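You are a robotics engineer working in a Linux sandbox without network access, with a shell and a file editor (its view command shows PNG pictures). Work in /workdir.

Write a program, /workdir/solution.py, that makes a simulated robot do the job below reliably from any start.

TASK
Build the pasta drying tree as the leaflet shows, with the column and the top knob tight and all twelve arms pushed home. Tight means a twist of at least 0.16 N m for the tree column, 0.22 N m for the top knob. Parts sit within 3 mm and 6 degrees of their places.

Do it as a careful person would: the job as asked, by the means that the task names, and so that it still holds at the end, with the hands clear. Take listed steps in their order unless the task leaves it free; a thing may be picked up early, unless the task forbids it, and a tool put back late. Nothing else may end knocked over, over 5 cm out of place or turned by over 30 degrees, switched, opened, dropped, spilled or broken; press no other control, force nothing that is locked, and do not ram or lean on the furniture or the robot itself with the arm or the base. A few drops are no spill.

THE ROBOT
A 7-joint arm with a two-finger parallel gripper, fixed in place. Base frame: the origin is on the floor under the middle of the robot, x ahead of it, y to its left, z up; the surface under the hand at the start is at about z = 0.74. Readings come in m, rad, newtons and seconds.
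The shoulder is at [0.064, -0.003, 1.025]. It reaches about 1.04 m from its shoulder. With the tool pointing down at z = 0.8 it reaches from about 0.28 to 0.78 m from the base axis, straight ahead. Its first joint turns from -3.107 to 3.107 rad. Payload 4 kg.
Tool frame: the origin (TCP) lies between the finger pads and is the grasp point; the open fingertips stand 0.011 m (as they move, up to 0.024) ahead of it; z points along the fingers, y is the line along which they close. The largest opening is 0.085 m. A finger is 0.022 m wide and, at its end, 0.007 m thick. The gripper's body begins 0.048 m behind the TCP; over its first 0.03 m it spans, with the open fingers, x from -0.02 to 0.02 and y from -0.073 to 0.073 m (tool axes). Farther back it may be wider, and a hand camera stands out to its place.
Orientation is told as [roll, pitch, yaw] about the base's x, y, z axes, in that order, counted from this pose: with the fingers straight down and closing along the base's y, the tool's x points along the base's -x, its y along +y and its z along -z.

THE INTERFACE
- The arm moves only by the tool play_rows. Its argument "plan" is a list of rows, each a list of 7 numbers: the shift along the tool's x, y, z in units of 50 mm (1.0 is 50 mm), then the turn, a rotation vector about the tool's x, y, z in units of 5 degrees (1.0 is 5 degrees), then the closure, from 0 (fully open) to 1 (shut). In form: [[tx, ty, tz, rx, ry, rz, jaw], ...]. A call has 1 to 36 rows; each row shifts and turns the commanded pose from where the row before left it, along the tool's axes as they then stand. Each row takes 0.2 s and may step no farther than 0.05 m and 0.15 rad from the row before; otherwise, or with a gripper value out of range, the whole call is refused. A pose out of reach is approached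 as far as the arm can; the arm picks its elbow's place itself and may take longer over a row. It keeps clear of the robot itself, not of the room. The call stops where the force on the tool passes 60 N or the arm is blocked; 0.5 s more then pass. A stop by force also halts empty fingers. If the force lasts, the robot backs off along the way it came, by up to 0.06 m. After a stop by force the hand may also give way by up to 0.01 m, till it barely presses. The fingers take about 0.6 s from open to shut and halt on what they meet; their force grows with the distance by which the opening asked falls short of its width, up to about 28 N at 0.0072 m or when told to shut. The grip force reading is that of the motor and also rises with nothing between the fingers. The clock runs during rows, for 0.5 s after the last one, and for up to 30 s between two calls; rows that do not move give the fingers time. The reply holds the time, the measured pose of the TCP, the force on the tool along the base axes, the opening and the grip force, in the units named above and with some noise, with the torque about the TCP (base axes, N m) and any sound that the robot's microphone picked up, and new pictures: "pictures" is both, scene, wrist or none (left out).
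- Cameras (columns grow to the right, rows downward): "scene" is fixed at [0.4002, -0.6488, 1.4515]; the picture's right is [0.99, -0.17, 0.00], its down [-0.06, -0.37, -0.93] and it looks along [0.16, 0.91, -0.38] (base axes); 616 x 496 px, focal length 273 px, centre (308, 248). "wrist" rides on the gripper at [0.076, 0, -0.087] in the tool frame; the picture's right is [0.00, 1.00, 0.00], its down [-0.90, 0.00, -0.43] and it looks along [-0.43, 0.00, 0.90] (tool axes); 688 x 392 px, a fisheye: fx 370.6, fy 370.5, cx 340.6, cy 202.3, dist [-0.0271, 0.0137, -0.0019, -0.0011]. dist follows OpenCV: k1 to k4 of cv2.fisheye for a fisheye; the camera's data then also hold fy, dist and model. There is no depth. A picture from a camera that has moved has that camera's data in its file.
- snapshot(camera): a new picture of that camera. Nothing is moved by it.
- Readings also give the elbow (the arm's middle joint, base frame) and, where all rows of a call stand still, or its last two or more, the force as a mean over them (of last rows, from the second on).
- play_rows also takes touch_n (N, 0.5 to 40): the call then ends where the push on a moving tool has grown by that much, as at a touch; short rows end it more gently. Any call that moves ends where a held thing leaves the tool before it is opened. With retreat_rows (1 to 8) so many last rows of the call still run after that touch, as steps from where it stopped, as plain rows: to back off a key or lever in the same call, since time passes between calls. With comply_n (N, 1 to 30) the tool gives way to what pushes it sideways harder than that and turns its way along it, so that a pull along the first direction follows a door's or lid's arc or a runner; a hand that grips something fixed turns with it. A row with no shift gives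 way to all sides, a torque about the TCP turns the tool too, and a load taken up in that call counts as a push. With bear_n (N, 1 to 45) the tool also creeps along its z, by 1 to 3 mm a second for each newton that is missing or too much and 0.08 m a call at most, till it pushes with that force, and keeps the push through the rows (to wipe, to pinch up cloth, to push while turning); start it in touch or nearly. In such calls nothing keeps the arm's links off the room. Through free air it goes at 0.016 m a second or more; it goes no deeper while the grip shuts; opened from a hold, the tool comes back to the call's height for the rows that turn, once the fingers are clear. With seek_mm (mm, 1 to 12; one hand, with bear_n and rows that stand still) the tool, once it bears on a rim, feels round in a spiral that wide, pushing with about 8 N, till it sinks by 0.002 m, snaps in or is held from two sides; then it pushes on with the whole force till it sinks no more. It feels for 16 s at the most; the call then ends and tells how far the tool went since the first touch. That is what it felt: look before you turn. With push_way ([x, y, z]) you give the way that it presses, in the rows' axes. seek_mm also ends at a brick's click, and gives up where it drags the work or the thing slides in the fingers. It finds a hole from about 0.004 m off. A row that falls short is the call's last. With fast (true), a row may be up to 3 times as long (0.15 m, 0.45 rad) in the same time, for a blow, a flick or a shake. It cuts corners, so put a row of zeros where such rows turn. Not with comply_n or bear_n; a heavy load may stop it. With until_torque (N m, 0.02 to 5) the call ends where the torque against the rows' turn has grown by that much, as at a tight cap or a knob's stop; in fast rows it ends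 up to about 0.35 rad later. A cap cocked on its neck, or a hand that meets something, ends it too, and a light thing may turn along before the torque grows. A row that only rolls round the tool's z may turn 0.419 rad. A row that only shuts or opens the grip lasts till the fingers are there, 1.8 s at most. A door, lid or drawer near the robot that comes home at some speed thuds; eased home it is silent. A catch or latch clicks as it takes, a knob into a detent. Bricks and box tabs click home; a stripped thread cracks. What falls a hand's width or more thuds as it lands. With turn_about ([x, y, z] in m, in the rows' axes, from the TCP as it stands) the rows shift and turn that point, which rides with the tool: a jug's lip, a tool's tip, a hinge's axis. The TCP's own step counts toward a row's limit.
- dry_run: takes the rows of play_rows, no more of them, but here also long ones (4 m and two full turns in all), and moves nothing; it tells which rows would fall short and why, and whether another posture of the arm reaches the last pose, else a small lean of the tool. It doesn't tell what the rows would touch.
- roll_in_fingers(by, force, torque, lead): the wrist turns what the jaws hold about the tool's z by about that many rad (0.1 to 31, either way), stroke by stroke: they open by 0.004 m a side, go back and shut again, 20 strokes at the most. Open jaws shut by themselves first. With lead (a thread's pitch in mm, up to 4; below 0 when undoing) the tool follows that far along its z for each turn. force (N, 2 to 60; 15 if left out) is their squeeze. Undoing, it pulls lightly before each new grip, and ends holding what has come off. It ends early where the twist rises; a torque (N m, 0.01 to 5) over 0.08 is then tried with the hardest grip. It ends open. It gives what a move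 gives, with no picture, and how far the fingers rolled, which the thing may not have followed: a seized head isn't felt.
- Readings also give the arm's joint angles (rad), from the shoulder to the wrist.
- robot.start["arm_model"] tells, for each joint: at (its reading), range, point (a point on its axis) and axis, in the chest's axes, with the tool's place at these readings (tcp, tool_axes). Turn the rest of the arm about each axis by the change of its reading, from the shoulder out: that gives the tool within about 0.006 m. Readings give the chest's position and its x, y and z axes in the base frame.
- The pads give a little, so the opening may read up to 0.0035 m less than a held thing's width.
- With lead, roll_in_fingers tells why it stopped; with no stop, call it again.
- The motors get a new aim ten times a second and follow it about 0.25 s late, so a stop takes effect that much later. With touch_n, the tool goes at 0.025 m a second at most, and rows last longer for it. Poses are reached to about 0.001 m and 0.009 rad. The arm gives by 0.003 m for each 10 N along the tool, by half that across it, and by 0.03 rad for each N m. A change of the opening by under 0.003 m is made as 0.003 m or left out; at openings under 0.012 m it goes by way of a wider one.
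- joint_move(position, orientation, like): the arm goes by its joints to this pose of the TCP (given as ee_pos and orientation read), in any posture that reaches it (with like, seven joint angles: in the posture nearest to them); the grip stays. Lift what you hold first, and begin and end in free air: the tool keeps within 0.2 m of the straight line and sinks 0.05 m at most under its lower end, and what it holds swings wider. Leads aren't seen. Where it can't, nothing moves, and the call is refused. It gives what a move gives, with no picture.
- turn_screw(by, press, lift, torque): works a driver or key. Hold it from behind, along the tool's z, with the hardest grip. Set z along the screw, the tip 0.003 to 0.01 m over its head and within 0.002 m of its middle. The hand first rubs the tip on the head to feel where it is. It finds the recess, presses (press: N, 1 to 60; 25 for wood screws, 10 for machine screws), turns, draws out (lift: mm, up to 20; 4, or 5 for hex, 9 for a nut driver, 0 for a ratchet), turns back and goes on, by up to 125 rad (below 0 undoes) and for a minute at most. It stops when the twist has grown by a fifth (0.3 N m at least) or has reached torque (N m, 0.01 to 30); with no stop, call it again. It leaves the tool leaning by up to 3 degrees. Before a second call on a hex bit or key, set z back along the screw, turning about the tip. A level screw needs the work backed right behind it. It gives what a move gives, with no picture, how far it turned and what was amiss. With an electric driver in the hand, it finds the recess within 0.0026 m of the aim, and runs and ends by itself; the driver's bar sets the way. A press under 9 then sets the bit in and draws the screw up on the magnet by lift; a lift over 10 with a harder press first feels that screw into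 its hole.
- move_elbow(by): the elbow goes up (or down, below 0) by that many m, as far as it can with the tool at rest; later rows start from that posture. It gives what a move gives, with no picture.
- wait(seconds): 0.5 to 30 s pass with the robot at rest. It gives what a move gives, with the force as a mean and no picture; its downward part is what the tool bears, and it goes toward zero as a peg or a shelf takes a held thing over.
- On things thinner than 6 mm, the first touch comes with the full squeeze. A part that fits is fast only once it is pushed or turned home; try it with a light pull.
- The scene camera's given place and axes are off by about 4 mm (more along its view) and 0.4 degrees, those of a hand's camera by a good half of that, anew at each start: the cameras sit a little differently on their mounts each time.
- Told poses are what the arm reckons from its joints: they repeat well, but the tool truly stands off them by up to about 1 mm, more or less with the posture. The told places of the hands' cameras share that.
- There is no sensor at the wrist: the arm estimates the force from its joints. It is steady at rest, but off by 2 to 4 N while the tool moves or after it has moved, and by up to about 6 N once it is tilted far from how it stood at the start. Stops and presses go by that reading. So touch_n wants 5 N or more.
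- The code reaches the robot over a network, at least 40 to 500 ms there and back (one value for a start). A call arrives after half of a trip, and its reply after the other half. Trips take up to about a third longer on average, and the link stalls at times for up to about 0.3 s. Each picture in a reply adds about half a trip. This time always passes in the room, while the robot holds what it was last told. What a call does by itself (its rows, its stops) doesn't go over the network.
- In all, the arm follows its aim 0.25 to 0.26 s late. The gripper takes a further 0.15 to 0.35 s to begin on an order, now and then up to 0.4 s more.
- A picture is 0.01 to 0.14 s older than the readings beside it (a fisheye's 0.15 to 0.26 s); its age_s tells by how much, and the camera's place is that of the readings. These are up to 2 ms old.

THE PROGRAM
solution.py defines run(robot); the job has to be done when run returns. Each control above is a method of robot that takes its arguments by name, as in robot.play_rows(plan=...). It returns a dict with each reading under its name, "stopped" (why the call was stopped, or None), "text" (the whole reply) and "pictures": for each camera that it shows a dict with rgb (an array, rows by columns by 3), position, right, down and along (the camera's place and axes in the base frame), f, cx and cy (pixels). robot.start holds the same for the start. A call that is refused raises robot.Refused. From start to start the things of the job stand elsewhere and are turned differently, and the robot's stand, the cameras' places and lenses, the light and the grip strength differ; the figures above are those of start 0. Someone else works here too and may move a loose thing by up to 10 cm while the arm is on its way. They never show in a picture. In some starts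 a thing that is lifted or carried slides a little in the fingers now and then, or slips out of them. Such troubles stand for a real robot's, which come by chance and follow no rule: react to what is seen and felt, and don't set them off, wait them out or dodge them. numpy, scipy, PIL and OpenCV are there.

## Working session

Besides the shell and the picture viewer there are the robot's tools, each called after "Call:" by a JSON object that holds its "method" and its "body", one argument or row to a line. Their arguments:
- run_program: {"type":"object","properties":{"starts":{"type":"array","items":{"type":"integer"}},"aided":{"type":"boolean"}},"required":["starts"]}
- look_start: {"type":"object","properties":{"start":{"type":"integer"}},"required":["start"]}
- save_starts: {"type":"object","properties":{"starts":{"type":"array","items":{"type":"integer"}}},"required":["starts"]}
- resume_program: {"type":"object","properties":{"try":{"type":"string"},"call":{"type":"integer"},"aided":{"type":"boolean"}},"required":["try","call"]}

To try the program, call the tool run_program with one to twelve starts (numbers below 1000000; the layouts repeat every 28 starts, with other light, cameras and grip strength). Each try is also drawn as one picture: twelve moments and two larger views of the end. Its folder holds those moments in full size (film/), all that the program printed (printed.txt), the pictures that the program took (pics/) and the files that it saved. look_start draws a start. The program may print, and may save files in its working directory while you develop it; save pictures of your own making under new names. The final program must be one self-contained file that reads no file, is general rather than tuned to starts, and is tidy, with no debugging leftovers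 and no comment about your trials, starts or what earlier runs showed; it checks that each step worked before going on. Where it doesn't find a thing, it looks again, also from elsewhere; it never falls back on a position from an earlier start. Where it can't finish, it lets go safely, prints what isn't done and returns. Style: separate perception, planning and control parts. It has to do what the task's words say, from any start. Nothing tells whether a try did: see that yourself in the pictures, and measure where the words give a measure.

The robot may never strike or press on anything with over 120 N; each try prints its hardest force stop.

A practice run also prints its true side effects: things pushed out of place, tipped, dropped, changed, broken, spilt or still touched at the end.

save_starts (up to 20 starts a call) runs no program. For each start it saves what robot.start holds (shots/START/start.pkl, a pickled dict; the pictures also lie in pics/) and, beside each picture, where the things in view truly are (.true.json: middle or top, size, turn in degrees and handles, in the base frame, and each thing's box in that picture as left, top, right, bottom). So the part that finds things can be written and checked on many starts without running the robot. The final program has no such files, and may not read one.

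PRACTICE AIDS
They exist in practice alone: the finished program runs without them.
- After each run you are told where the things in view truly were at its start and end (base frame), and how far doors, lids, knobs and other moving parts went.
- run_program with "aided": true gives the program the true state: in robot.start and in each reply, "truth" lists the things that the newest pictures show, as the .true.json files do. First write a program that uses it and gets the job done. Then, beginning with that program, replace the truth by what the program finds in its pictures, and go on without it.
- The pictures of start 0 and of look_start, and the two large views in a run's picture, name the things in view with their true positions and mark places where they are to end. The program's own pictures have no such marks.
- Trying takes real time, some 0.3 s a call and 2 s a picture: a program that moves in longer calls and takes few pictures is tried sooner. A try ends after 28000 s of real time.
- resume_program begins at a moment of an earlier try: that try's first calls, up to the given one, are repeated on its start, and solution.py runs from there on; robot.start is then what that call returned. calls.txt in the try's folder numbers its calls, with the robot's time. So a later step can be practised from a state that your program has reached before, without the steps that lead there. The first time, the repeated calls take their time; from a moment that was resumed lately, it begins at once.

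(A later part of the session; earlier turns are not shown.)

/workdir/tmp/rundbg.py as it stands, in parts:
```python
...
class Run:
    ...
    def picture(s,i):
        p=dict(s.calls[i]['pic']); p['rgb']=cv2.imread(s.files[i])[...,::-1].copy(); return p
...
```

Call:
{"method": "run_program", "body": {
  "starts": [34,19,20,24],
  "aided": true
}}

```text
start 34: the program ran to its end; ended at 1308 s after 351 calls; force stops 0; side effects: none; picture: runs/064_start34/film.png
truly, at the start (base frame, m): marble base middle [0.455, 0.07, 0.759], turned -90.0 degrees; arm hub middle [0.399, 0.406, 0.754], turned 54.0 degrees; tree spacer middle [0.338, -0.124, 0.75], turned 9.0 degrees; drying arm middle [0.507, 0.571, 0.749], turned 109.0 degrees; drying arm middle [0.259, 0.445, 0.746], turned 106.0 degrees; drying arm middle [0.631, 0.117, 0.746], turned -150.0 degrees; drying arm middle [0.63, 0.4, 0.755], turned 14.0 degrees; arm hub middle [0.386, 0.612, 0.754], turned -162.0 degrees; tree spacer middle [0.307, -0.072, 0.75], turned 170.0 degrees; drying arm middle [0.666, 0.237, 0.746], turned -16.0 degrees; drying arm middle [0.498, 0.233, 0.75], turned 42.0 degrees; drying arm middle [0.613, -0.353, 0.756], turned 179.0 degrees; drying arm middle [0.399, -0.174, 0.755], turned 175.0 degrees; arm hub middle [0.256, 0.211, 0.754], turned -85.0 degrees; tree spacer middle [0.316, -0.006, 0.75], turned -33.0 degrees; drying arm middle [0.647, -0.077, 0.746], turned -81.0 degrees
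truly, at the end (base frame, m): marble base middle [0.455, 0.07, 0.759], turned -90.0 degrees; arm hub middle [0.454, 0.07, 0.946], turned -50.0 degrees; tree spacer middle [0.454, 0.07, 1.018], turned 61.0 degrees; drying arm middle [0.507, 0.571, 0.749], turned 109.0 degrees; drying arm middle [0.259, 0.445, 0.746], turned 106.0 degrees; drying arm middle [0.631, 0.117, 0.746], turned -150.0 degrees; drying arm middle [0.63, 0.4, 0.755], turned 14.0 degrees; arm hub middle [0.454, 0.07, 0.994], turned 160.0 degrees; tree spacer middle [0.455, 0.07, 0.97], turned -112.0 degrees; drying arm middle [0.666, 0.237, 0.746], turned -16.0 degrees; drying arm middle [0.498, 0.233, 0.75], turned 42.0 degrees; drying arm middle [0.613, -0.353, 0.756], turned 179.0 degrees; drying arm middle [0.399, -0.174, 0.755], turned 175.0 degrees; arm hub middle [0.454, 0.07, 0.898], turned -80.0 degrees; drying arm middle [0.647, -0.077, 0.746], turned -81.0 degrees; drying arm middle [0.314, -0.36, 0.746], turned 106.0 degrees
Trouble while fitting the top spacer: the spacer has left the fingers.
The tree is built.

start 19: the program ran to its end; ended at 1341 s after 374 calls; force stops 0; side effects: none; picture: runs/064_start19/film.png
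truly, at the start (base frame, m): marble base middle [0.382, -0.006, 0.759], turned -55.0 degrees; arm hub middle [0.313, 0.41, 0.754], turned 155.0 degrees; tree spacer middle [0.312, -0.181, 0.75], turned -76.0 degrees; drying arm middle [0.507, 0.385, 0.762], turned 2.0 degrees; drying arm middle [0.533, 0.305, 0.764], turned 172.0 degrees; drying arm middle [0.462, 0.439, 0.746], turned 179.0 degrees; drying arm middle [0.511, 0.255, 0.762], turned 2.0 degrees; arm hub middle [0.354, 0.282, 0.754], turned -145.0 degrees; tree spacer middle [0.407, -0.354, 0.75], turned -89.0 degrees; drying arm middle [0.513, 0.214, 0.762], turned 2.0 degrees; drying arm middle [0.543, 0.084, 0.749], turned -74.0 degrees; drying arm middle [0.58, -0.08, 0.746], turned 53.0 degrees; drying arm middle [0.375, -0.526, 0.746], turned 21.0 degrees; arm hub middle [0.336, 0.177, 0.754], turned 23.0 degrees; tree spacer middle [0.318, -0.3, 0.75], turned 126.0 degrees; drying arm middle [0.515, -0.324, 0.762], turned 0.0 degrees
truly, at the end (base frame, m): marble base middle [0.382, -0.006, 0.759], turned -55.0 degrees; arm hub middle [0.382, -0.005, 0.994], turned 82.0 degrees; drying arm middle [0.507, 0.385, 0.762], turned 2.0 degrees; drying arm middle [0.533, 0.305, 0.764], turned 172.0 degrees; drying arm middle [0.462, 0.439, 0.746], turned 179.0 degrees; drying arm middle [0.511, 0.255, 0.762], turned 2.0 degrees; arm hub middle [0.382, -0.005, 0.946], turned 141.0 degrees; tree spacer middle [0.382, -0.005, 1.018], turned -52.0 degrees; drying arm middle [0.513, 0.214, 0.762], turned 2.0 degrees; drying arm middle [0.543, 0.084, 0.749], turned -74.0 degrees; drying arm middle [0.58, -0.08, 0.746], turned 53.0 degrees; drying arm middle [0.375, -0.526, 0.746], turned 21.0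 degrees; arm hub middle [0.382, -0.005, 0.898], turned 21.0 degrees; drying arm middle [0.515, -0.324, 0.762], turned 0.0 degrees; drying arm middle [0.537, -0.19, 0.746], turned 164.0 degrees; drying arm middle [0.515, -0.409, 0.762], turned 0.0 degrees
Trouble while fitting the middle spacer: the spacer has left the fingers.
Trouble while setting the knob on the rod: the knob has left the fingers.
Trouble while setting the knob on the rod: the knob does not go on its post.
Trouble while setting the knob on the rod: the knob has left the fingers.
The tree is built.

start 20: the program ran to its end; ended at 1126 s after 278 calls; force stops 0; side effects: none; picture: runs/064_start20/film.png
truly, at the start (base frame, m): marble base middle [0.436, -0.009, 0.759], turned -96.0 degrees; arm hub middle [0.279, 0.472, 0.754], turned -98.0 degrees; tree spacer middle [0.28, -0.28, 0.75], turned -104.0 degrees; drying arm middle [0.404, 0.348, 0.746], turned -85.0 degrees; drying arm middle [0.398, 0.542, 0.746], turned 153.0 degrees; drying arm middle [0.636, 0.403, 0.746], turned 131.0 degrees; drying arm middle [0.618, 0.257, 0.76], turned -178.0 degrees; arm hub middle [0.287, 0.061, 0.754], turned 46.0 degrees; tree spacer middle [0.655, -0.205, 0.75], turned -91.0 degrees; drying arm middle [0.336, 0.15, 0.746], turned 160.0 degrees; drying arm middle [0.643, 0.079, 0.746], turned 0.0 degrees; drying arm middle [0.657, -0.084, 0.746], turned -86.0 degrees; drying arm middle [0.583, -0.052, 0.746], turned 81.0 degrees; arm hub middle [0.333, 0.322, 0.754], turned -45.0 degrees; tree spacer middle [0.502, -0.51, 0.75], turned 52.0 degrees; drying arm middle [0.39, -0.387, 0.746], turned -90.0 degrees
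truly, at the end (base frame, m): marble base middle [0.434, -0.009, 0.759], turned -99.0 degrees; arm hub middle [0.433, -0.009, 0.994], turned -22.0 degrees; tree spacer middle [0.433, -0.009, 0.97], turned -31.0 degrees; drying arm middle [0.404, 0.348, 0.746], turned -85.0 degrees; drying arm middle [0.398, 0.542, 0.746], turned 153.0 degrees; drying arm middle [0.636, 0.403, 0.746], turned 131.0 degrees; drying arm middle [0.618, 0.257, 0.76], turned -178.0 degrees; arm hub middle [0.435, -0.009, 0.898], turned 99.0 degrees; tree spacer middle [0.434, -0.009, 0.922], turned -78.0 degrees; drying arm middle [0.336, 0.15, 0.746], turned 160.0 degrees; drying arm middle [0.643, 0.079, 0.746], turned 0.0 degrees; drying arm middle [0.657, -0.084, 0.746], turned -86.0 degrees; drying arm middle [0.583, -0.052, 0.746], turned 81.0 degrees; arm hub middle [0.434, -0.009, 0.946], turned -141.0 degrees; tree spacer middle [0.433, -0.009, 1.018], turned 87.0 degrees; drying arm middle [0.39, -0.387, 0.746], turned -90.0 degrees
The tree is built.

start 24: the program ran to its end; ended at 1007 s after 237 calls; force stops 0; side effects: none; picture: runs/064_start24/film.png
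truly, at the start (base frame, m): marble base middle [0.436, -0.039, 0.759], turned -86.0 degrees; arm hub middle [0.319, 0.29, 0.754], turned 24.0 degrees; tree spacer middle [0.291, -0.077, 0.75], turned 163.0 degrees; drying arm middle [0.289, 0.471, 0.746], turned 131.0 degrees; drying arm middle [0.498, 0.447, 0.746], turned 38.0 degrees; drying arm middle [0.391, 0.357, 0.746], turned 94.0 degrees; drying arm middle [0.5, 0.235, 0.761], turned 7.0 degrees; arm hub middle [0.297, 0.116, 0.754], turned 134.0 degrees; tree spacer middle [0.265, -0.189, 0.75], turned 2.0 degrees; drying arm middle [0.666, 0.141, 0.746], turned -179.0 degrees; drying arm middle [0.633, 0.269, 0.746], turned -81.0 degrees; drying arm middle [0.314, -0.201, 0.746], turned -93.0 degrees; drying arm middle [0.594, -0.291, 0.759], turned 3.0 degrees; arm hub middle [0.418, 0.097, 0.754], turned 174.0 degrees; tree spacer middle [0.274, -0.029, 0.75], turned 178.0 degrees; drying arm middle [0.595, -0.475, 0.746], turned -13.0 degrees
truly, at the end (base frame, m): marble base middle [0.436, -0.039, 0.759], turned -87.0 degrees; arm hub middle [0.436, -0.04, 0.994], turned -32.0 degrees; drying arm middle [0.289, 0.471, 0.746], turned 131.0 degrees; drying arm middle [0.498, 0.447, 0.746], turned 38.0 degrees; drying arm middle [0.391, 0.357, 0.746], turned 94.0 degrees; drying arm middle [0.5, 0.235, 0.761], turned 7.0 degrees; arm hub middle [0.436, -0.04, 0.946], turned 26.0 degrees; tree spacer middle [0.436, -0.04, 1.018], turned 15.0 degrees; drying arm middle [0.666, 0.141, 0.746], turned -179.0 degrees; drying arm middle [0.633, 0.269, 0.746], turned -81.0 degrees; drying arm middle [0.314, -0.201, 0.746], turned -93.0 degrees; drying arm middle [0.594, -0.291, 0.759], turned 3.0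 degrees; arm hub middle [0.436, -0.04, 0.898], turned 177.0 degrees; tree spacer middle [0.436, -0.04, 0.97], turned 148.0 degrees; drying arm middle [0.595, -0.475, 0.746], turned -13.0 degrees; drying arm middle [0.429, -0.339, 0.746], turned 88.0 degrees
The tree is built.
```

```bash
cd /workdir; for s in 34 19 20 24; do echo == $s; grep -E "STEP (screw|stagg|setting the knob)|rolled|tighten|undo|\] do |TROUBLE| yaw |!" runs/064_start$s/trace.txt | grep -v "! roll_in_fingers stopped: the twist" | sed -e 's/the twist at the wrist rose to the torque asked for/MET/' -e 's/stopped in row .*measured one/MET/' | awk '/STEP stagg/{p=1} /STEP screwing the column/{p=1} /yaw/&&!q{next} /STEP stagg/{q=1} p' | cut -c1-150; done
```

```text
== 34
[54 153s c47] STEP screwing the column tight
[58 215s c48] rolled 12.00 0.10 12.01 None [0.4551 0.0712 1.0373]
[60 273s c48] rolled 12.00 0.10 12.01 None [0.455  0.0708 1.0351]
[61 338s c48] rolled 11.63 0.10 11.62 None [0.4555 0.0705 1.0347]
[68 354s c48] tighten 0.19 MET [0.39, 0.08, -0.11] [ 1.4 -3.1  0.1] 21.10
[72 361s c48] tighten 0.18 MET [0.09, -0.09, -0.09] [ 1.3 -2.   1.4] 20.40
[76 371s c48] tighten 0.41 MET [0.3, 0.4, 0.14] [ 3.2 -1.4 -0.1] 18.90
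[230 702s c67]    ! play_rows stopped in row 7: the held thing left the tool
[230 702s c67] TROUBLE the spacer has left the fingers
[270 803s c87] STEP staggering the hubs
[274 812s c88]    yaw 0.09 0.31 10.41
[274 812s c88]    yaw 0.10 0.43 36.20
[274 812s c88]    yaw -0.94 0.42 69.29
[285 839s c90]    yaw -0.17 0.43 10.24
[285 839s c90]    yaw -0.82 0.46 39.59
[285 839s c90]    yaw 4.03 0.51 73.32
[296 861s c91]    yaw -0.01 0.38 10.24
[296 861s c91]    yaw -0.43 0.44 39.16
[296 861s c91]    yaw -0.03 0.43 70.21
[296 861s c91] STEP setting the knob on the rod
[308 890s c93]    yaw 0.07 0.33 10.31
[308 890s c93]    yaw 0.39 0.33 39.54
[308 890s c93]    yaw -0.86 0.33 69.35
[315 903s c93] STEP screwing the knob tight
[319 970s c93] rolled 12.00 0.22 12.01 None [0.4547 0.0705 1.0664]
[320 1021s c93] rolled 12.00 0.22 12.01 None [0.4549 0.0707 1.0644]
[321 1081s c93] rolled 12.00 0.22 12.01 None [0.4542 0.0706 1.0637]
[322 1107s c93] rolled 9.68 0.22 1.81 MET [0.4542 0.0704 1.0633]
[323 1120s c93] rolled 1.00 0.33 0.02 MET [0.454  0.0705 1.0633]
[329 1132s c94]    yaw -0.17 0.34 10.14
[329 1132s c94]    yaw 0.19 0.33 39.74
[329 1132s c94]    yaw 0.41 0.44 69.76
[333 1153s c94] undo 0.16 rolled -0.04 strokes 2 MET
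[334 1166s c94] undo 0.18 rolled -0.04 strokes 2 MET
[335 1179s c94] undo 0.20 rolled -0.02 strokes 2 MET
[336 1193s c94] undo 0.22 rolled -0.04 strokes 2 MET
[337 1209s c94] undo 0.24 rolled -0.80 strokes 2 None
[338 1225s c94] do 0.22 rolled 0.93 strokes 2 MET
[339 1239s c94] do 0.24 rolled 0.02 strokes 2 MET
[340 1252s c94] do 0.26 rolled 0.04 strokes 2 MET
[341 1266s c94] do 0.28 rolled 0.02 strokes 2 MET
[342 1281s c94] do 0.30 rolled 0.51 strokes 2 MET
[343 1290s c94] do 0.32 rolled 2.01 strokes 2 None
[349 1303s c95]    yaw 0.11 0.36 10.25
[349 1303s c95]    yaw -0.34 0.39 39.40
[349 1303s c95]    yaw 0.38 0.37 70.14
== 19
[43 127s c54] STEP screwing the column tight
[47 183s c54] rolled 12.00 0.10 12.01 None [ 0.3822 -0.0053  1.0373]
[48 240s c54] rolled 12.00 0.10 12.01 None [ 0.382  -0.0056  1.0347]
[49 306s c54] rolled 11.63 0.10 11.62 None [ 0.3822 -0.0056  1.0338]
[56 318s c54] tighten 0.16 MET [-0.19, 0.19, 0.02] [ 2.2  1.8 -1.8] 27.50
[60 323s c54] tighten 0.10 MET [-0.24, 0.31, 0.24] [ 2.4  3.4 -1.5] 28.10
[64 333s c54] tighten 0.87 None [0.41, 0.12, 0.16] [ 6.9  7.8 -2.9] 20.50
[125 468s c69]    ! play_rows stopped in row 7: the held thing left the tool
[125 468s c69] TROUBLE the spacer has left the fingers
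[199 623s c92] STEP staggering the hubs
[203 629s c92]    yaw 0.55 0.32 21.20
[203 629s c92]    yaw 0.29 0.34 59.16
[203 629s c92]    yaw 1.32 0.44 89.12
[214 652s c94]    yaw 0.13 0.34 21.33
[214 652s c94]    yaw 0.85 0.44 52.05
[214 652s c94]    yaw -7.34 0.49 81.78
[214 652s c94] STEP setting the knob on the rod
[220 663s c95]    ! play_rows stopped in row 6: the held thing left the tool
[220 663s c95] TROUBLE the knob has left the fingers
[242 703s c96]    yaw -0.83 0.33 20.50
[242 703s c96]    yaw -0.67 0.35 51.38
[242 703s c96]    yaw 0.26 0.45 82.04
[255 746s c115]    yaw 0.49 0.36 20.99
[255 746s c115]    yaw -0.03 0.33 51.35
[255 746s c115]    yaw -0.27 0.37 81.76
[278 778s c116]    yaw -0.43 0.31 20.56
[278 778s c116]    yaw -0.02 0.40 51.33
[278 778s c116]    yaw -0.59 0.29 81.18
[282 784s c116] TROUBLE the knob does not go on its post
[295 802s c117]    ! play_rows heard: thud | stopped in row 5: the held thing left the tool
[295 802s c117] TROUBLE the knob has left the fingers
[318 840s c119]    yaw -0.59 0.32 19.97
[318 840s c119]    yaw 0.05 0.37 51.37
[318 840s c119]    yaw 0.72 0.45 81.90
[335 889s c138] STEP screwing the knob tight
[339 957s c138] rolled 12.00 0.22 12.01 None [ 0.382  -0.0057  1.0666]
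[340 1018s c138] rolled 12.00 0.22 12.01 None [ 0.382  -0.006   1.0651]
[341 1067s c138] rolled 12.00 0.22 12.01 None [ 0.3824 -0.0054  1.0631]
[342 1094s c138] rolled 9.68 0.22 2.55 MET [ 0.3826 -0.0055  1.0623]
[343 1107s c138] rolled 1.00 0.33 0.35 MET [ 0.3825 -0.0053  1.0624]
[349 1118s c138]    yaw 1.29 0.38 21.27
[349 1118s c138]    yaw 1.08 0.38 52.46
[349 1118s c138]    yaw 0.62 0.48 82.52
[353 1138s c139] undo 0.16 rolled -0.04 strokes 2 MET
[354 1152s c139] undo 0.18 rolled -0.02 strokes 2 MET
[355 1165s c139] undo 0.20 rolled -0.04 strokes 2 MET
[356 1178s c139] undo 0.22 rolled -0.04 strokes 2 MET
[357 1194s c139] undo 0.24 rolled -0.80 strokes 2 None
[358 1210s c139] do 0.22 rolled 0.72 strokes 2 MET
[359 1223s c139] do 0.24 rolled 0.04 strokes 2 MET
[360 1236s c139] do 0.26 rolled 0.04 strokes 2 MET
[361 1250s c139] do 0.28 rolled 0.04 strokes 2 MET
[362 1263s c139] do 0.30 rolled 0.02 strokes 2 MET
[363 1277s c139] do 0.32 rolled 0.02 strokes 2 MET
[364 1291s c139] do 0.34 rolled 0.40 strokes 2 MET
[365 1306s c139] do 0.36 rolled 0.51 strokes 2 MET
[366 1326s c139] do 0.40 rolled 2.01 strokes 3 None
[372 1337s c139]    yaw -0.02 0.32 21.24
[372 1337s c139]    yaw -0.47 0.42 51.99
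[372 1337s c139]    yaw -0.71 0.51 81.81
== 20
[69 145s c43] STEP screwing the column tight
[73 224s c43] rolled 12.00 0.10 11.62 None [ 0.4363 -0.0084  1.0353]
[74 285s c43] rolled 12.00 0.10 11.71 None [ 0.4361 -0.0089  1.0313]
[76 307s c43] rolled 12.00 0.10 0.04 MET [ 0.4365 -0.0092  1.031 ]
[84 322s c43] tighten 0.11 MET [-0.21, 0.18, 0.14] [-2.7  2.1 -2.3] 42.30
[88 327s c43] tighten 0.04 MET [-0.4, -0.11, 0.03] [-1.8  1.5  0.5] 42.40
[92 334s c43] tighten 0.25 MET [-0.34, 0.07, 0.21] [-2.3  0.5 -2.3] 25.40
[211 579s c62] STEP staggering the hubs
[215 585s c62]    yaw 0.88 0.40 12.02
[215 585s c62]    yaw 1.47 0.46 43.16
[215 585s c62]    yaw -0.87 0.45 70.49
[215 585s c62] STEP setting the knob on the rod
[227 610s c64]    yaw -0.83 0.31 11.19
[227 610s c64]    yaw -1.72 0.40 41.44
[227 610s c64]    yaw -0.51 0.36 69.98
[234 621s c65] STEP screwing the knob tight
[238 677s c65] rolled 12.00 0.22 12.01 None [ 0.4365 -0.0081  1.0674]
[239 738s c65] rolled 12.00 0.22 12.01 None [ 0.4363 -0.0083  1.0658]
[240 798s c65] rolled 12.00 0.22 12.01 None [ 0.4362 -0.0092  1.0642]
[241 824s c65] rolled 9.68 0.22 2.15 MET [ 0.4355 -0.0084  1.0638]
[242 836s c65] rolled 1.00 0.33 0.02 MET [ 0.4357 -0.0082  1.0638]
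[248 848s c66]    yaw 2.13 0.36 13.32
[248 848s c66]    yaw 2.64 0.42 44.08
[248 848s c66]    yaw 2.25 0.50 72.23
[252 866s c66] undo 0.16 rolled -0.02 strokes 2 MET
[253 879s c66] undo 0.18 rolled -0.02 strokes 2 MET
[254 892s c66] undo 0.20 rolled 0.00 strokes 2 MET
[255 905s c66] undo 0.22 rolled -0.02 strokes 2 MET
[256 918s c66] undo 0.24 rolled -0.02 strokes 2 MET
[257 934s c66] undo 0.26 rolled -0.80 strokes 2 None
[258 950s c66] do 0.22 rolled 0.72 strokes 2 MET
[259 963s c66] do 0.24 rolled 0.04 strokes 2 MET
[260 976s c66] do 0.26 rolled 0.04 strokes 2 MET
[261 990s c66] do 0.28 rolled 0.02 strokes 2 MET
[262 1003s c66] do 0.30 rolled 0.02 strokes 2 MET
[263 1016s c66] do 0.32 rolled 0.02 strokes 2 MET
[264 1029s c66] do 0.34 rolled 0.02 strokes 2 MET
[265 1042s c66] do 0.36 rolled 0.02 strokes 2 MET
[266 1056s c66] do 0.40 rolled 0.02 strokes 2 MET
[267 1068s c66] do 0.45 rolled 0.02 strokes 2 MET
[268 1081s c66] do 0.50 rolled 0.02 strokes 2 MET
[269 1095s c66] do 0.55 rolled 0.02 strokes 2 MET
[270 1109s c66] do 0.60 rolled 0.37 strokes 2 MET
[276 1121s c66]    yaw -4.58 0.36 8.74
[276 1121s c66]    yaw -4.81 0.47 39.27
[276 1121s c66]    yaw -5.09 0.50 67.14
== 24
[44 117s c42] STEP screwing the column tight
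[48 172s c42] rolled 12.00 0.10 12.01 None [ 0.4355 -0.0386  1.036 ]
[49 229s c42] rolled 12.00 0.10 12.01 None [ 0.4353 -0.0394  1.0334]
[50 292s c42] rolled 11.63 0.10 11.62 None [ 0.4362 -0.0386  1.0331]
[57 309s c42] tighten 0.51 MET [0.31, 0.38, 0.13] [ 2.5 -1.4  2.9] 21.00
[61 315s c42] tighten 0.06 MET [-0.03, -0.5, -0.16] [-1.7  1.2  3.9] 22.00
[65 319s c42] tighten 0.00 MET [-0.09, -0.16, 0.15] [0.1 1.3 2.7] 22.00
[69 328s c42] tighten 0.86 None [0.21, 0.12, 0.16] [6.5 3.2 4. ] 21.80
[177 558s c62] STEP staggering the hubs
[181 564s c63]    yaw 0.16 0.40 87.41
[181 564s c63]    yaw -0.99 0.37 26.36
[181 564s c63]    yaw -0.26 0.42 58.64
[181 564s c63] STEP setting the knob on the rod
[193 590s c65]    yaw -0.34 0.33 87.08
[193 590s c65]    yaw -0.35 0.36 26.01
[193 590s c65]    yaw -0.65 0.39 58.00
[200 601s c65] STEP screwing the knob tight
[204 656s c65] rolled 12.00 0.22 12.01 None [ 0.4357 -0.0397  1.0666]
[205 715s c65] rolled 12.00 0.22 12.01 None [ 0.4357 -0.0389  1.0649]
[206 775s c65] rolled 12.00 0.22 12.01 None [ 0.436  -0.0389  1.0619]
[207 801s c65] rolled 9.68 0.22 2.15 MET [ 0.4362 -0.0391  1.0615]
[208 813s c65] rolled 1.00 0.33 0.02 MET [ 0.4361 -0.0391  1.0615]
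[214 824s c66]    yaw -0.74 0.42 86.33
[214 824s c66]    yaw 0.01 0.38 26.03
[214 824s c66]    yaw 0.04 0.49 58.04
[218 844s c66] undo 0.16 rolled -0.02 strokes 2 MET
[219 857s c66] undo 0.18 rolled -0.02 strokes 2 MET
[220 871s c66] undo 0.20 rolled -0.02 strokes 2 MET
[221 878s c66] undo 0.22 rolled -0.80 strokes 1 None
[222 894s c66] do 0.22 rolled 0.73 strokes 2 MET
[223 907s c66] do 0.24 rolled 0.04 strokes 2 MET
[224 921s c66] do 0.26 rolled 0.02 strokes 2 MET
[225 934s c66] do 0.28 rolled 0.04 strokes 2 MET
[226 948s c66] do 0.30 rolled 0.02 strokes 2 MET
[227 964s c66] do 0.32 rolled 1.03 strokes 2 MET
[228 983s c66] do 0.34 rolled 1.06 strokes 2 MET
[229 992s c66] do 0.36 rolled 2.01 strokes 2 None
[235 1003s c67]    yaw 0.91 0.37 87.25
[235 1003s c67]    yaw 0.60 0.40 26.63
[235 1003s c67]    yaw -0.34 0.46 57.70
```

```bash
cd /workdir; awk -F'[][ ]' '$2>=214 && $2<=336' runs/064_start19/trace.txt | cut -c1-210
```

```text
[214 652s c94]    sighted tree 0.97 [ 0.1  2.1 -0.6]
[214 652s c94]    sighted tree 0.96 [ 0.1  1.4 -0.3]
[214 652s c94] tree [-0.1819  0.0724  0.    ] [ 0.3812 -0.0046  0.74  ]
[214 652s c94]    yaw 0.13 0.34 21.33
[214 652s c94]    yaw 0.85 0.44 52.05
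[214 652s c94]    yaw -7.34 0.49 81.78
[214 652s c94] STEP setting the knob on the rod
[214 652s c94] pick knob 1.54 lean 0.00 [-0.   0.  32.4]
[216 656s c94]    rests 0 [92.6 92.6 68.3 70.8 69.4 72.  73.6 70.9 72.4 70.5 68.7 70.3 67.1 75.3 75.  75.  75.6 69.6]
[216 656s c94]    sighted knob 0.93 [-0.5  1.2 -1. ]
[216 656s c94] refit knob 1.00 [0.3613 0.4453 0.    ] [ 0.2994 -0.381   0.7595]
[216 656s c94]    anew 1.54 56.00 lean 0.00 [-0.   0.  32.4]
[220 663s c95]    ! play_rows stopped in row 6: the held thing left the tool
[220 663s c95] TROUBLE the knob has left the fingers
[242 703s c96]    sighted tree 0.94 [ 0.2  1.2 -0.6]
[242 703s c96]    sighted tree 0.85 [ 0.   0.7 -0.7]
[242 703s c96] tree [ 0.1775 -0.0099  0.    ] [ 0.3814 -0.0046  0.74  ]
[242 703s c96]    yaw -0.83 0.33 20.50
[242 703s c96]    yaw -0.67 0.35 51.38
[242 703s c96]    yaw 0.26 0.45 82.04
[242 703s c96] stock k0.89 a0.98 a0.97 a0.97 a0.96 a0.96 a0.95 a0.95 a0.95 a0.93 a0.91 a0.91 a0.86
[242 703s c96] pick knob 1.60 lean 0.00 [-0.   0.  32.4]
[245 725s c113]    rests 0 [80.9 80.9 58.7 59.9 53.  62.6 62.3 60.6 55.3 59.  60.5 61.2 72.4 74.5 89.9 89.8 68.5 60.6]
[245 725s c113]    sighted knob 0.81 [-0.8  0.2 -0.4]
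[245 725s c113] refit knob 0.89 [ 0.9764 -0.237   0.    ] [ 0.2506 -0.4244  0.7595]
[245 725s c113]    anew 1.60 56.00 lean 0.00 [-0.   0.  32.4]
[251 739s c114] held knob 0.41 0.61 foot [-2.2 -1.  -2.3] tip 0.10 35.60
[251 739s c114]    sighted rod 0.00 [0. 0. 0.]
[255 746s c115]    sighted tree 0.87 [0.3 0.3 0.1]
[255 746s c115]    sighted tree 0.99 [-0.1  2.1 -0.6]
[255 746s c115] tree [-0.0839 -0.1608  0.    ] [ 0.3813 -0.0048  0.74  ]
[255 746s c115]    yaw 0.49 0.36 20.99
[255 746s c115]    yaw -0.03 0.33 51.35
[255 746s c115]    yaw -0.27 0.37 81.76
[258 752s c115] peck [ 0. -0.  0.] 0.69 [0.1 2.1 1.1]
[261 755s c115] peck [-1.3  1.3  0. ] 1.09 [0.4 0.5 1.4]
[264 759s c115] peck [ 1.3 -1.3  0. ] 0.49 [ 0.5 -0.4  1.6]
[267 762s c115] peck [1.3 1.3 0. ] 0.79 [0.8 0.5 1.3]
[270 765s c115] peck [-1.3 -1.3  0. ] 0.69 [0.1 0.  0.2]
[274 770s c115] held knob 0.33 0.58 foot [ 1.2  0.6 -3.2] tip 0.25 32.80
[274 770s c115]    sighted rod 0.00 [0. 0. 0.]
[278 778s c116]    sighted tree 0.95 [-0.1  1.1 -0.1]
[278 778s c116]    sighted tree 0.95 [-0.3  0.6 -0.5]
[278 778s c116] tree [-0.2313  0.3133  0.    ] [ 0.3811 -0.0045  0.74  ]
[278 778s c116]    yaw -0.43 0.31 20.56
[278 778s c116]    yaw -0.02 0.40 51.33
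[278 778s c116]    yaw -0.59 0.29 81.18
[281 783s c116] peck [0. 0. 0.] 3.98 [-0.4  1.2  2. ]
[282 784s c116] TROUBLE the knob does not go on its post
[295 802s c117]    ! play_rows heard: thud | stopped in row 5: the held thing left the tool
[295 802s c117] TROUBLE the knob has left the fingers
[318 840s c119]    sighted tree 0.92 [ 0.5  1.7 -0.8]
[318 840s c119]    sighted tree 0.88 [ 0.6  0.7 -0.7]
[318 840s c119] tree [ 0.2892 -0.5089  0.    ] [ 0.3814 -0.005   0.74  ]
[318 840s c119]    yaw -0.59 0.32 19.97
[318 840s c119]    yaw 0.05 0.37 51.37
[318 840s c119]    yaw 0.72 0.45 81.90
[318 840s c119] stock k0.92[ 0.412 -0.239  0.756][ 0.45  0.89 -0.07] a0.99 a0.99 a0.98 a0.96 a0.96 a0.96 a0.94 a0.94 a0.93 a0.90 a0.89 a0.84
[318 840s c119] pick knob 0.68 lean 1.10 [13.7  0.  28.8]
[323 866s c136]    rests 0 [99.4 78.  67.6 71.5 99.4 99.5 75.5 73.6 65.1 55.5 56.4 54.2 55.2 57.4 58.4 54.3 57.3 54. ]
[323 866s c136] refit knob 0.99 [-0.3608  0.0033 -0.531 ] [ 0.4113 -0.2388  0.7555]
[323 866s c136]    anew 0.60 56.00 lean 1.10 [13.7  0.  28.8]
[329 881s c137] held knob 0.84 0.87 foot [-0.1  0.8 -0.1] tip 0.04 33.30
[329 881s c137]    sighted rod 0.50 [ 0.2  1.8 -1.9]
[331 884s c138] peck [-0.  0.  0.] -7.89 [ 2.5  1.7 -0.6]
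[331 884s c138] rest 0.61 [ 2.5  1.7 -0.6]
[335 889s c138]    sighted knob 0.99 [-0.1  1.3  0.6]
[335 889s c138]    sighted tree 0.96 [ 0.6  1.3 -0.3]
[335 889s c138] STEP screwing the knob tight
```

```bash
cd /workdir/tmp; python3 - <<'E'
from rundbg import *
r=Run('064_start19')
print([i for i in r.pics if 214<i<332])
for i in range(243,297):
    c=r.calls[i]; print(i,c['rows'],c['k'],np.round(c['r']['ee_pos'],4),c['r']['width'],c['r']['grip_force'],(c['r']['stopped'] or '')[:50])
ims=[r.picture(i)['rgb'] for i in (216,245,251,274,278,329)]
im=np.vstack([np.hstack(ims[:3]),np.hstack(ims[3:])])
cv2.imwrite('/workdir/tmp/a.png',im[...,::-1])
E
```

```text
[216, 222, 224, 226, 228, 230, 232, 234, 236, 238, 240, 242, 245, 251, 253, 255, 274, 276, 278, 284, 286, 288, 290, 292, 294, 298, 300, 302, 304, 306, 308, 310, 312, 314, 316, 318, 321, 323, 329]
243 16 {} [ 0.2493 -0.4247  0.852 ] 0.0559 0.2 
244 0 {'by': 0.3} [ 0.2497 -0.4249  0.8522] 0.0559 0.1 
245 1 {'pictures': 'wrist'} [ 0.2497 -0.4247  0.8521] 0.0559 0.0 
246 4 {} [ 0.2511 -0.4239  0.803 ] 0.0559 0.0 
247 8 {'touch_n': 9} [ 0.2504 -0.4248  0.7723] 0.0559 0.1 
248 1 {} [ 0.2504 -0.4247  0.7723] 0.0356 27.5 
249 6 {} [ 0.25   -0.424   0.8325] 0.0356 28.0 
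250 19 {} [ 0.3808 -0.0041  1.1003] 0.0356 27.6 
251 1 {'pictures': 'wrist'} [ 0.3808 -0.0042  1.1003] 0.0356 27.6 
252 8 {} [ 0.4342 -0.0045  1.0841] 0.0356 28.1 
253 1 {'pictures': 'wrist'} [ 0.4341 -0.0045  1.0842] 0.0356 27.8 
254 15 {} [ 0.4088 -0.0977  1.0577] 0.0356 28.1 
255 1 {'pictures': 'wrist'} [ 0.4088 -0.0977  1.0578] 0.0356 27.4 
256 10 {} [ 0.382  -0.0072  1.0995] 0.0356 27.5 
257 3 {} [ 0.382  -0.007   1.0784] 0.0356 27.7 
258 8 {'touch_n': 6} [ 0.3824 -0.0076  1.0747] 0.0328 27.5 stopped in row 4: the force on the tool changed by
259 2 {} [ 0.3828 -0.0066  1.0792] 0.0328 27.8 
260 2 {} [ 0.381  -0.0058  1.0791] 0.0328 26.9 
261 8 {'touch_n': 6} [ 0.3814 -0.0057  1.0751] 0.0328 27.8 stopped in row 4: the force on the tool changed by
262 2 {} [ 0.3804 -0.006   1.0789] 0.0328 26.9 
263 2 {} [ 0.3831 -0.0087  1.079 ] 0.0328 26.7 
264 8 {'touch_n': 6} [ 0.3839 -0.0088  1.0745] 0.0328 27.7 stopped in row 4: the force on the tool changed by
265 2 {} [ 0.3831 -0.0087  1.0789] 0.0328 27.5 
266 2 {} [ 0.383  -0.0057  1.0796] 0.0328 27.6 
267 8 {'touch_n': 6} [ 0.3839 -0.0057  1.0748] 0.0328 27.2 stopped in row 4: the force on the tool changed by
268 2 {} [ 0.3832 -0.0055  1.0789] 0.0328 27.2 
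269 2 {} [ 0.381  -0.0089  1.0797] 0.0328 27.3 
270 8 {'touch_n': 6} [ 0.3813 -0.0088  1.0747] 0.0328 27.2 stopped in row 4: the force on the tool changed by
271 2 {} [ 0.3801 -0.0081  1.0789] 0.0328 27.8 
272 3 {} [ 0.3811 -0.0081  1.0992] 0.0328 26.6 
273 3 {} [ 0.3822 -0.0074  1.099 ] 0.0328 27.2 
274 1 {'pictures': 'wrist'} [ 0.3821 -0.0074  1.0991] 0.0328 27.6 
275 8 {} [ 0.4372 -0.0615  1.0706] 0.0328 27.7 
276 1 {'pictures': 'wrist'} [ 0.4372 -0.0613  1.0707] 0.0328 27.4 
277 17 {} [0.4382 0.0505 1.0706] 0.0328 27.6 
278 1 {'pictures': 'wrist'} [0.4382 0.0504 1.0708] 0.0328 27.1 
279 9 {} [ 0.3825 -0.0042  1.0966] 0.0328 27.0 
280 3 {} [ 0.3828 -0.0042  1.0752] 0.0328 27.5 
281 8 {'touch_n': 6} [ 0.383  -0.0041  1.0748] 0.0328 27.1 stopped in row 3: the force on the tool changed by
282 3 {} [ 0.3816 -0.0038  1.0962] 0.0328 27.1 
283 14 {} [0.2274 0.3503 1.0963] 0.0328 26.9 
284 1 {'pictures': 'wrist'} [0.2273 0.3504 1.0962] 0.0328 27.5 
285 5 {} [0.322  0.2856 1.0973] 0.0328 27.2 
286 1 {'pictures': 'wrist'} [0.3219 0.2857 1.0972] 0.0328 27.1 
287 5 {} [0.394  0.1962 1.0962] 0.0328 27.5 
288 1 {'pictures': 'wrist'} [0.3939 0.1964 1.0962] 0.0328 27.0 
289 5 {} [0.4367 0.0909 1.0966] 0.0328 27.0 
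290 1 {'pictures': 'wrist'} [0.4366 0.091  1.0968] 0.0328 26.8 
291 5 {} [ 0.4459 -0.0238  1.097 ] 0.0325 27.1 
292 1 {'pictures': 'wrist'} [ 0.4459 -0.0237  1.097 ] 0.0325 27.0 
293 5 {} [ 0.4222 -0.1362  1.0969] 0.0325 27.3 
294 1 {'pictures': 'wrist'} [ 0.4223 -0.136   1.0969] 0.0325 27.1 
295 5 {} [ 0.3667 -0.2359  1.0968] 0.0047 2.7 stopped in row 5: the held thing left the tool; th
296 13 {} [ 0.0855 -0.525   1.0973] 0.0853 0.0 
```

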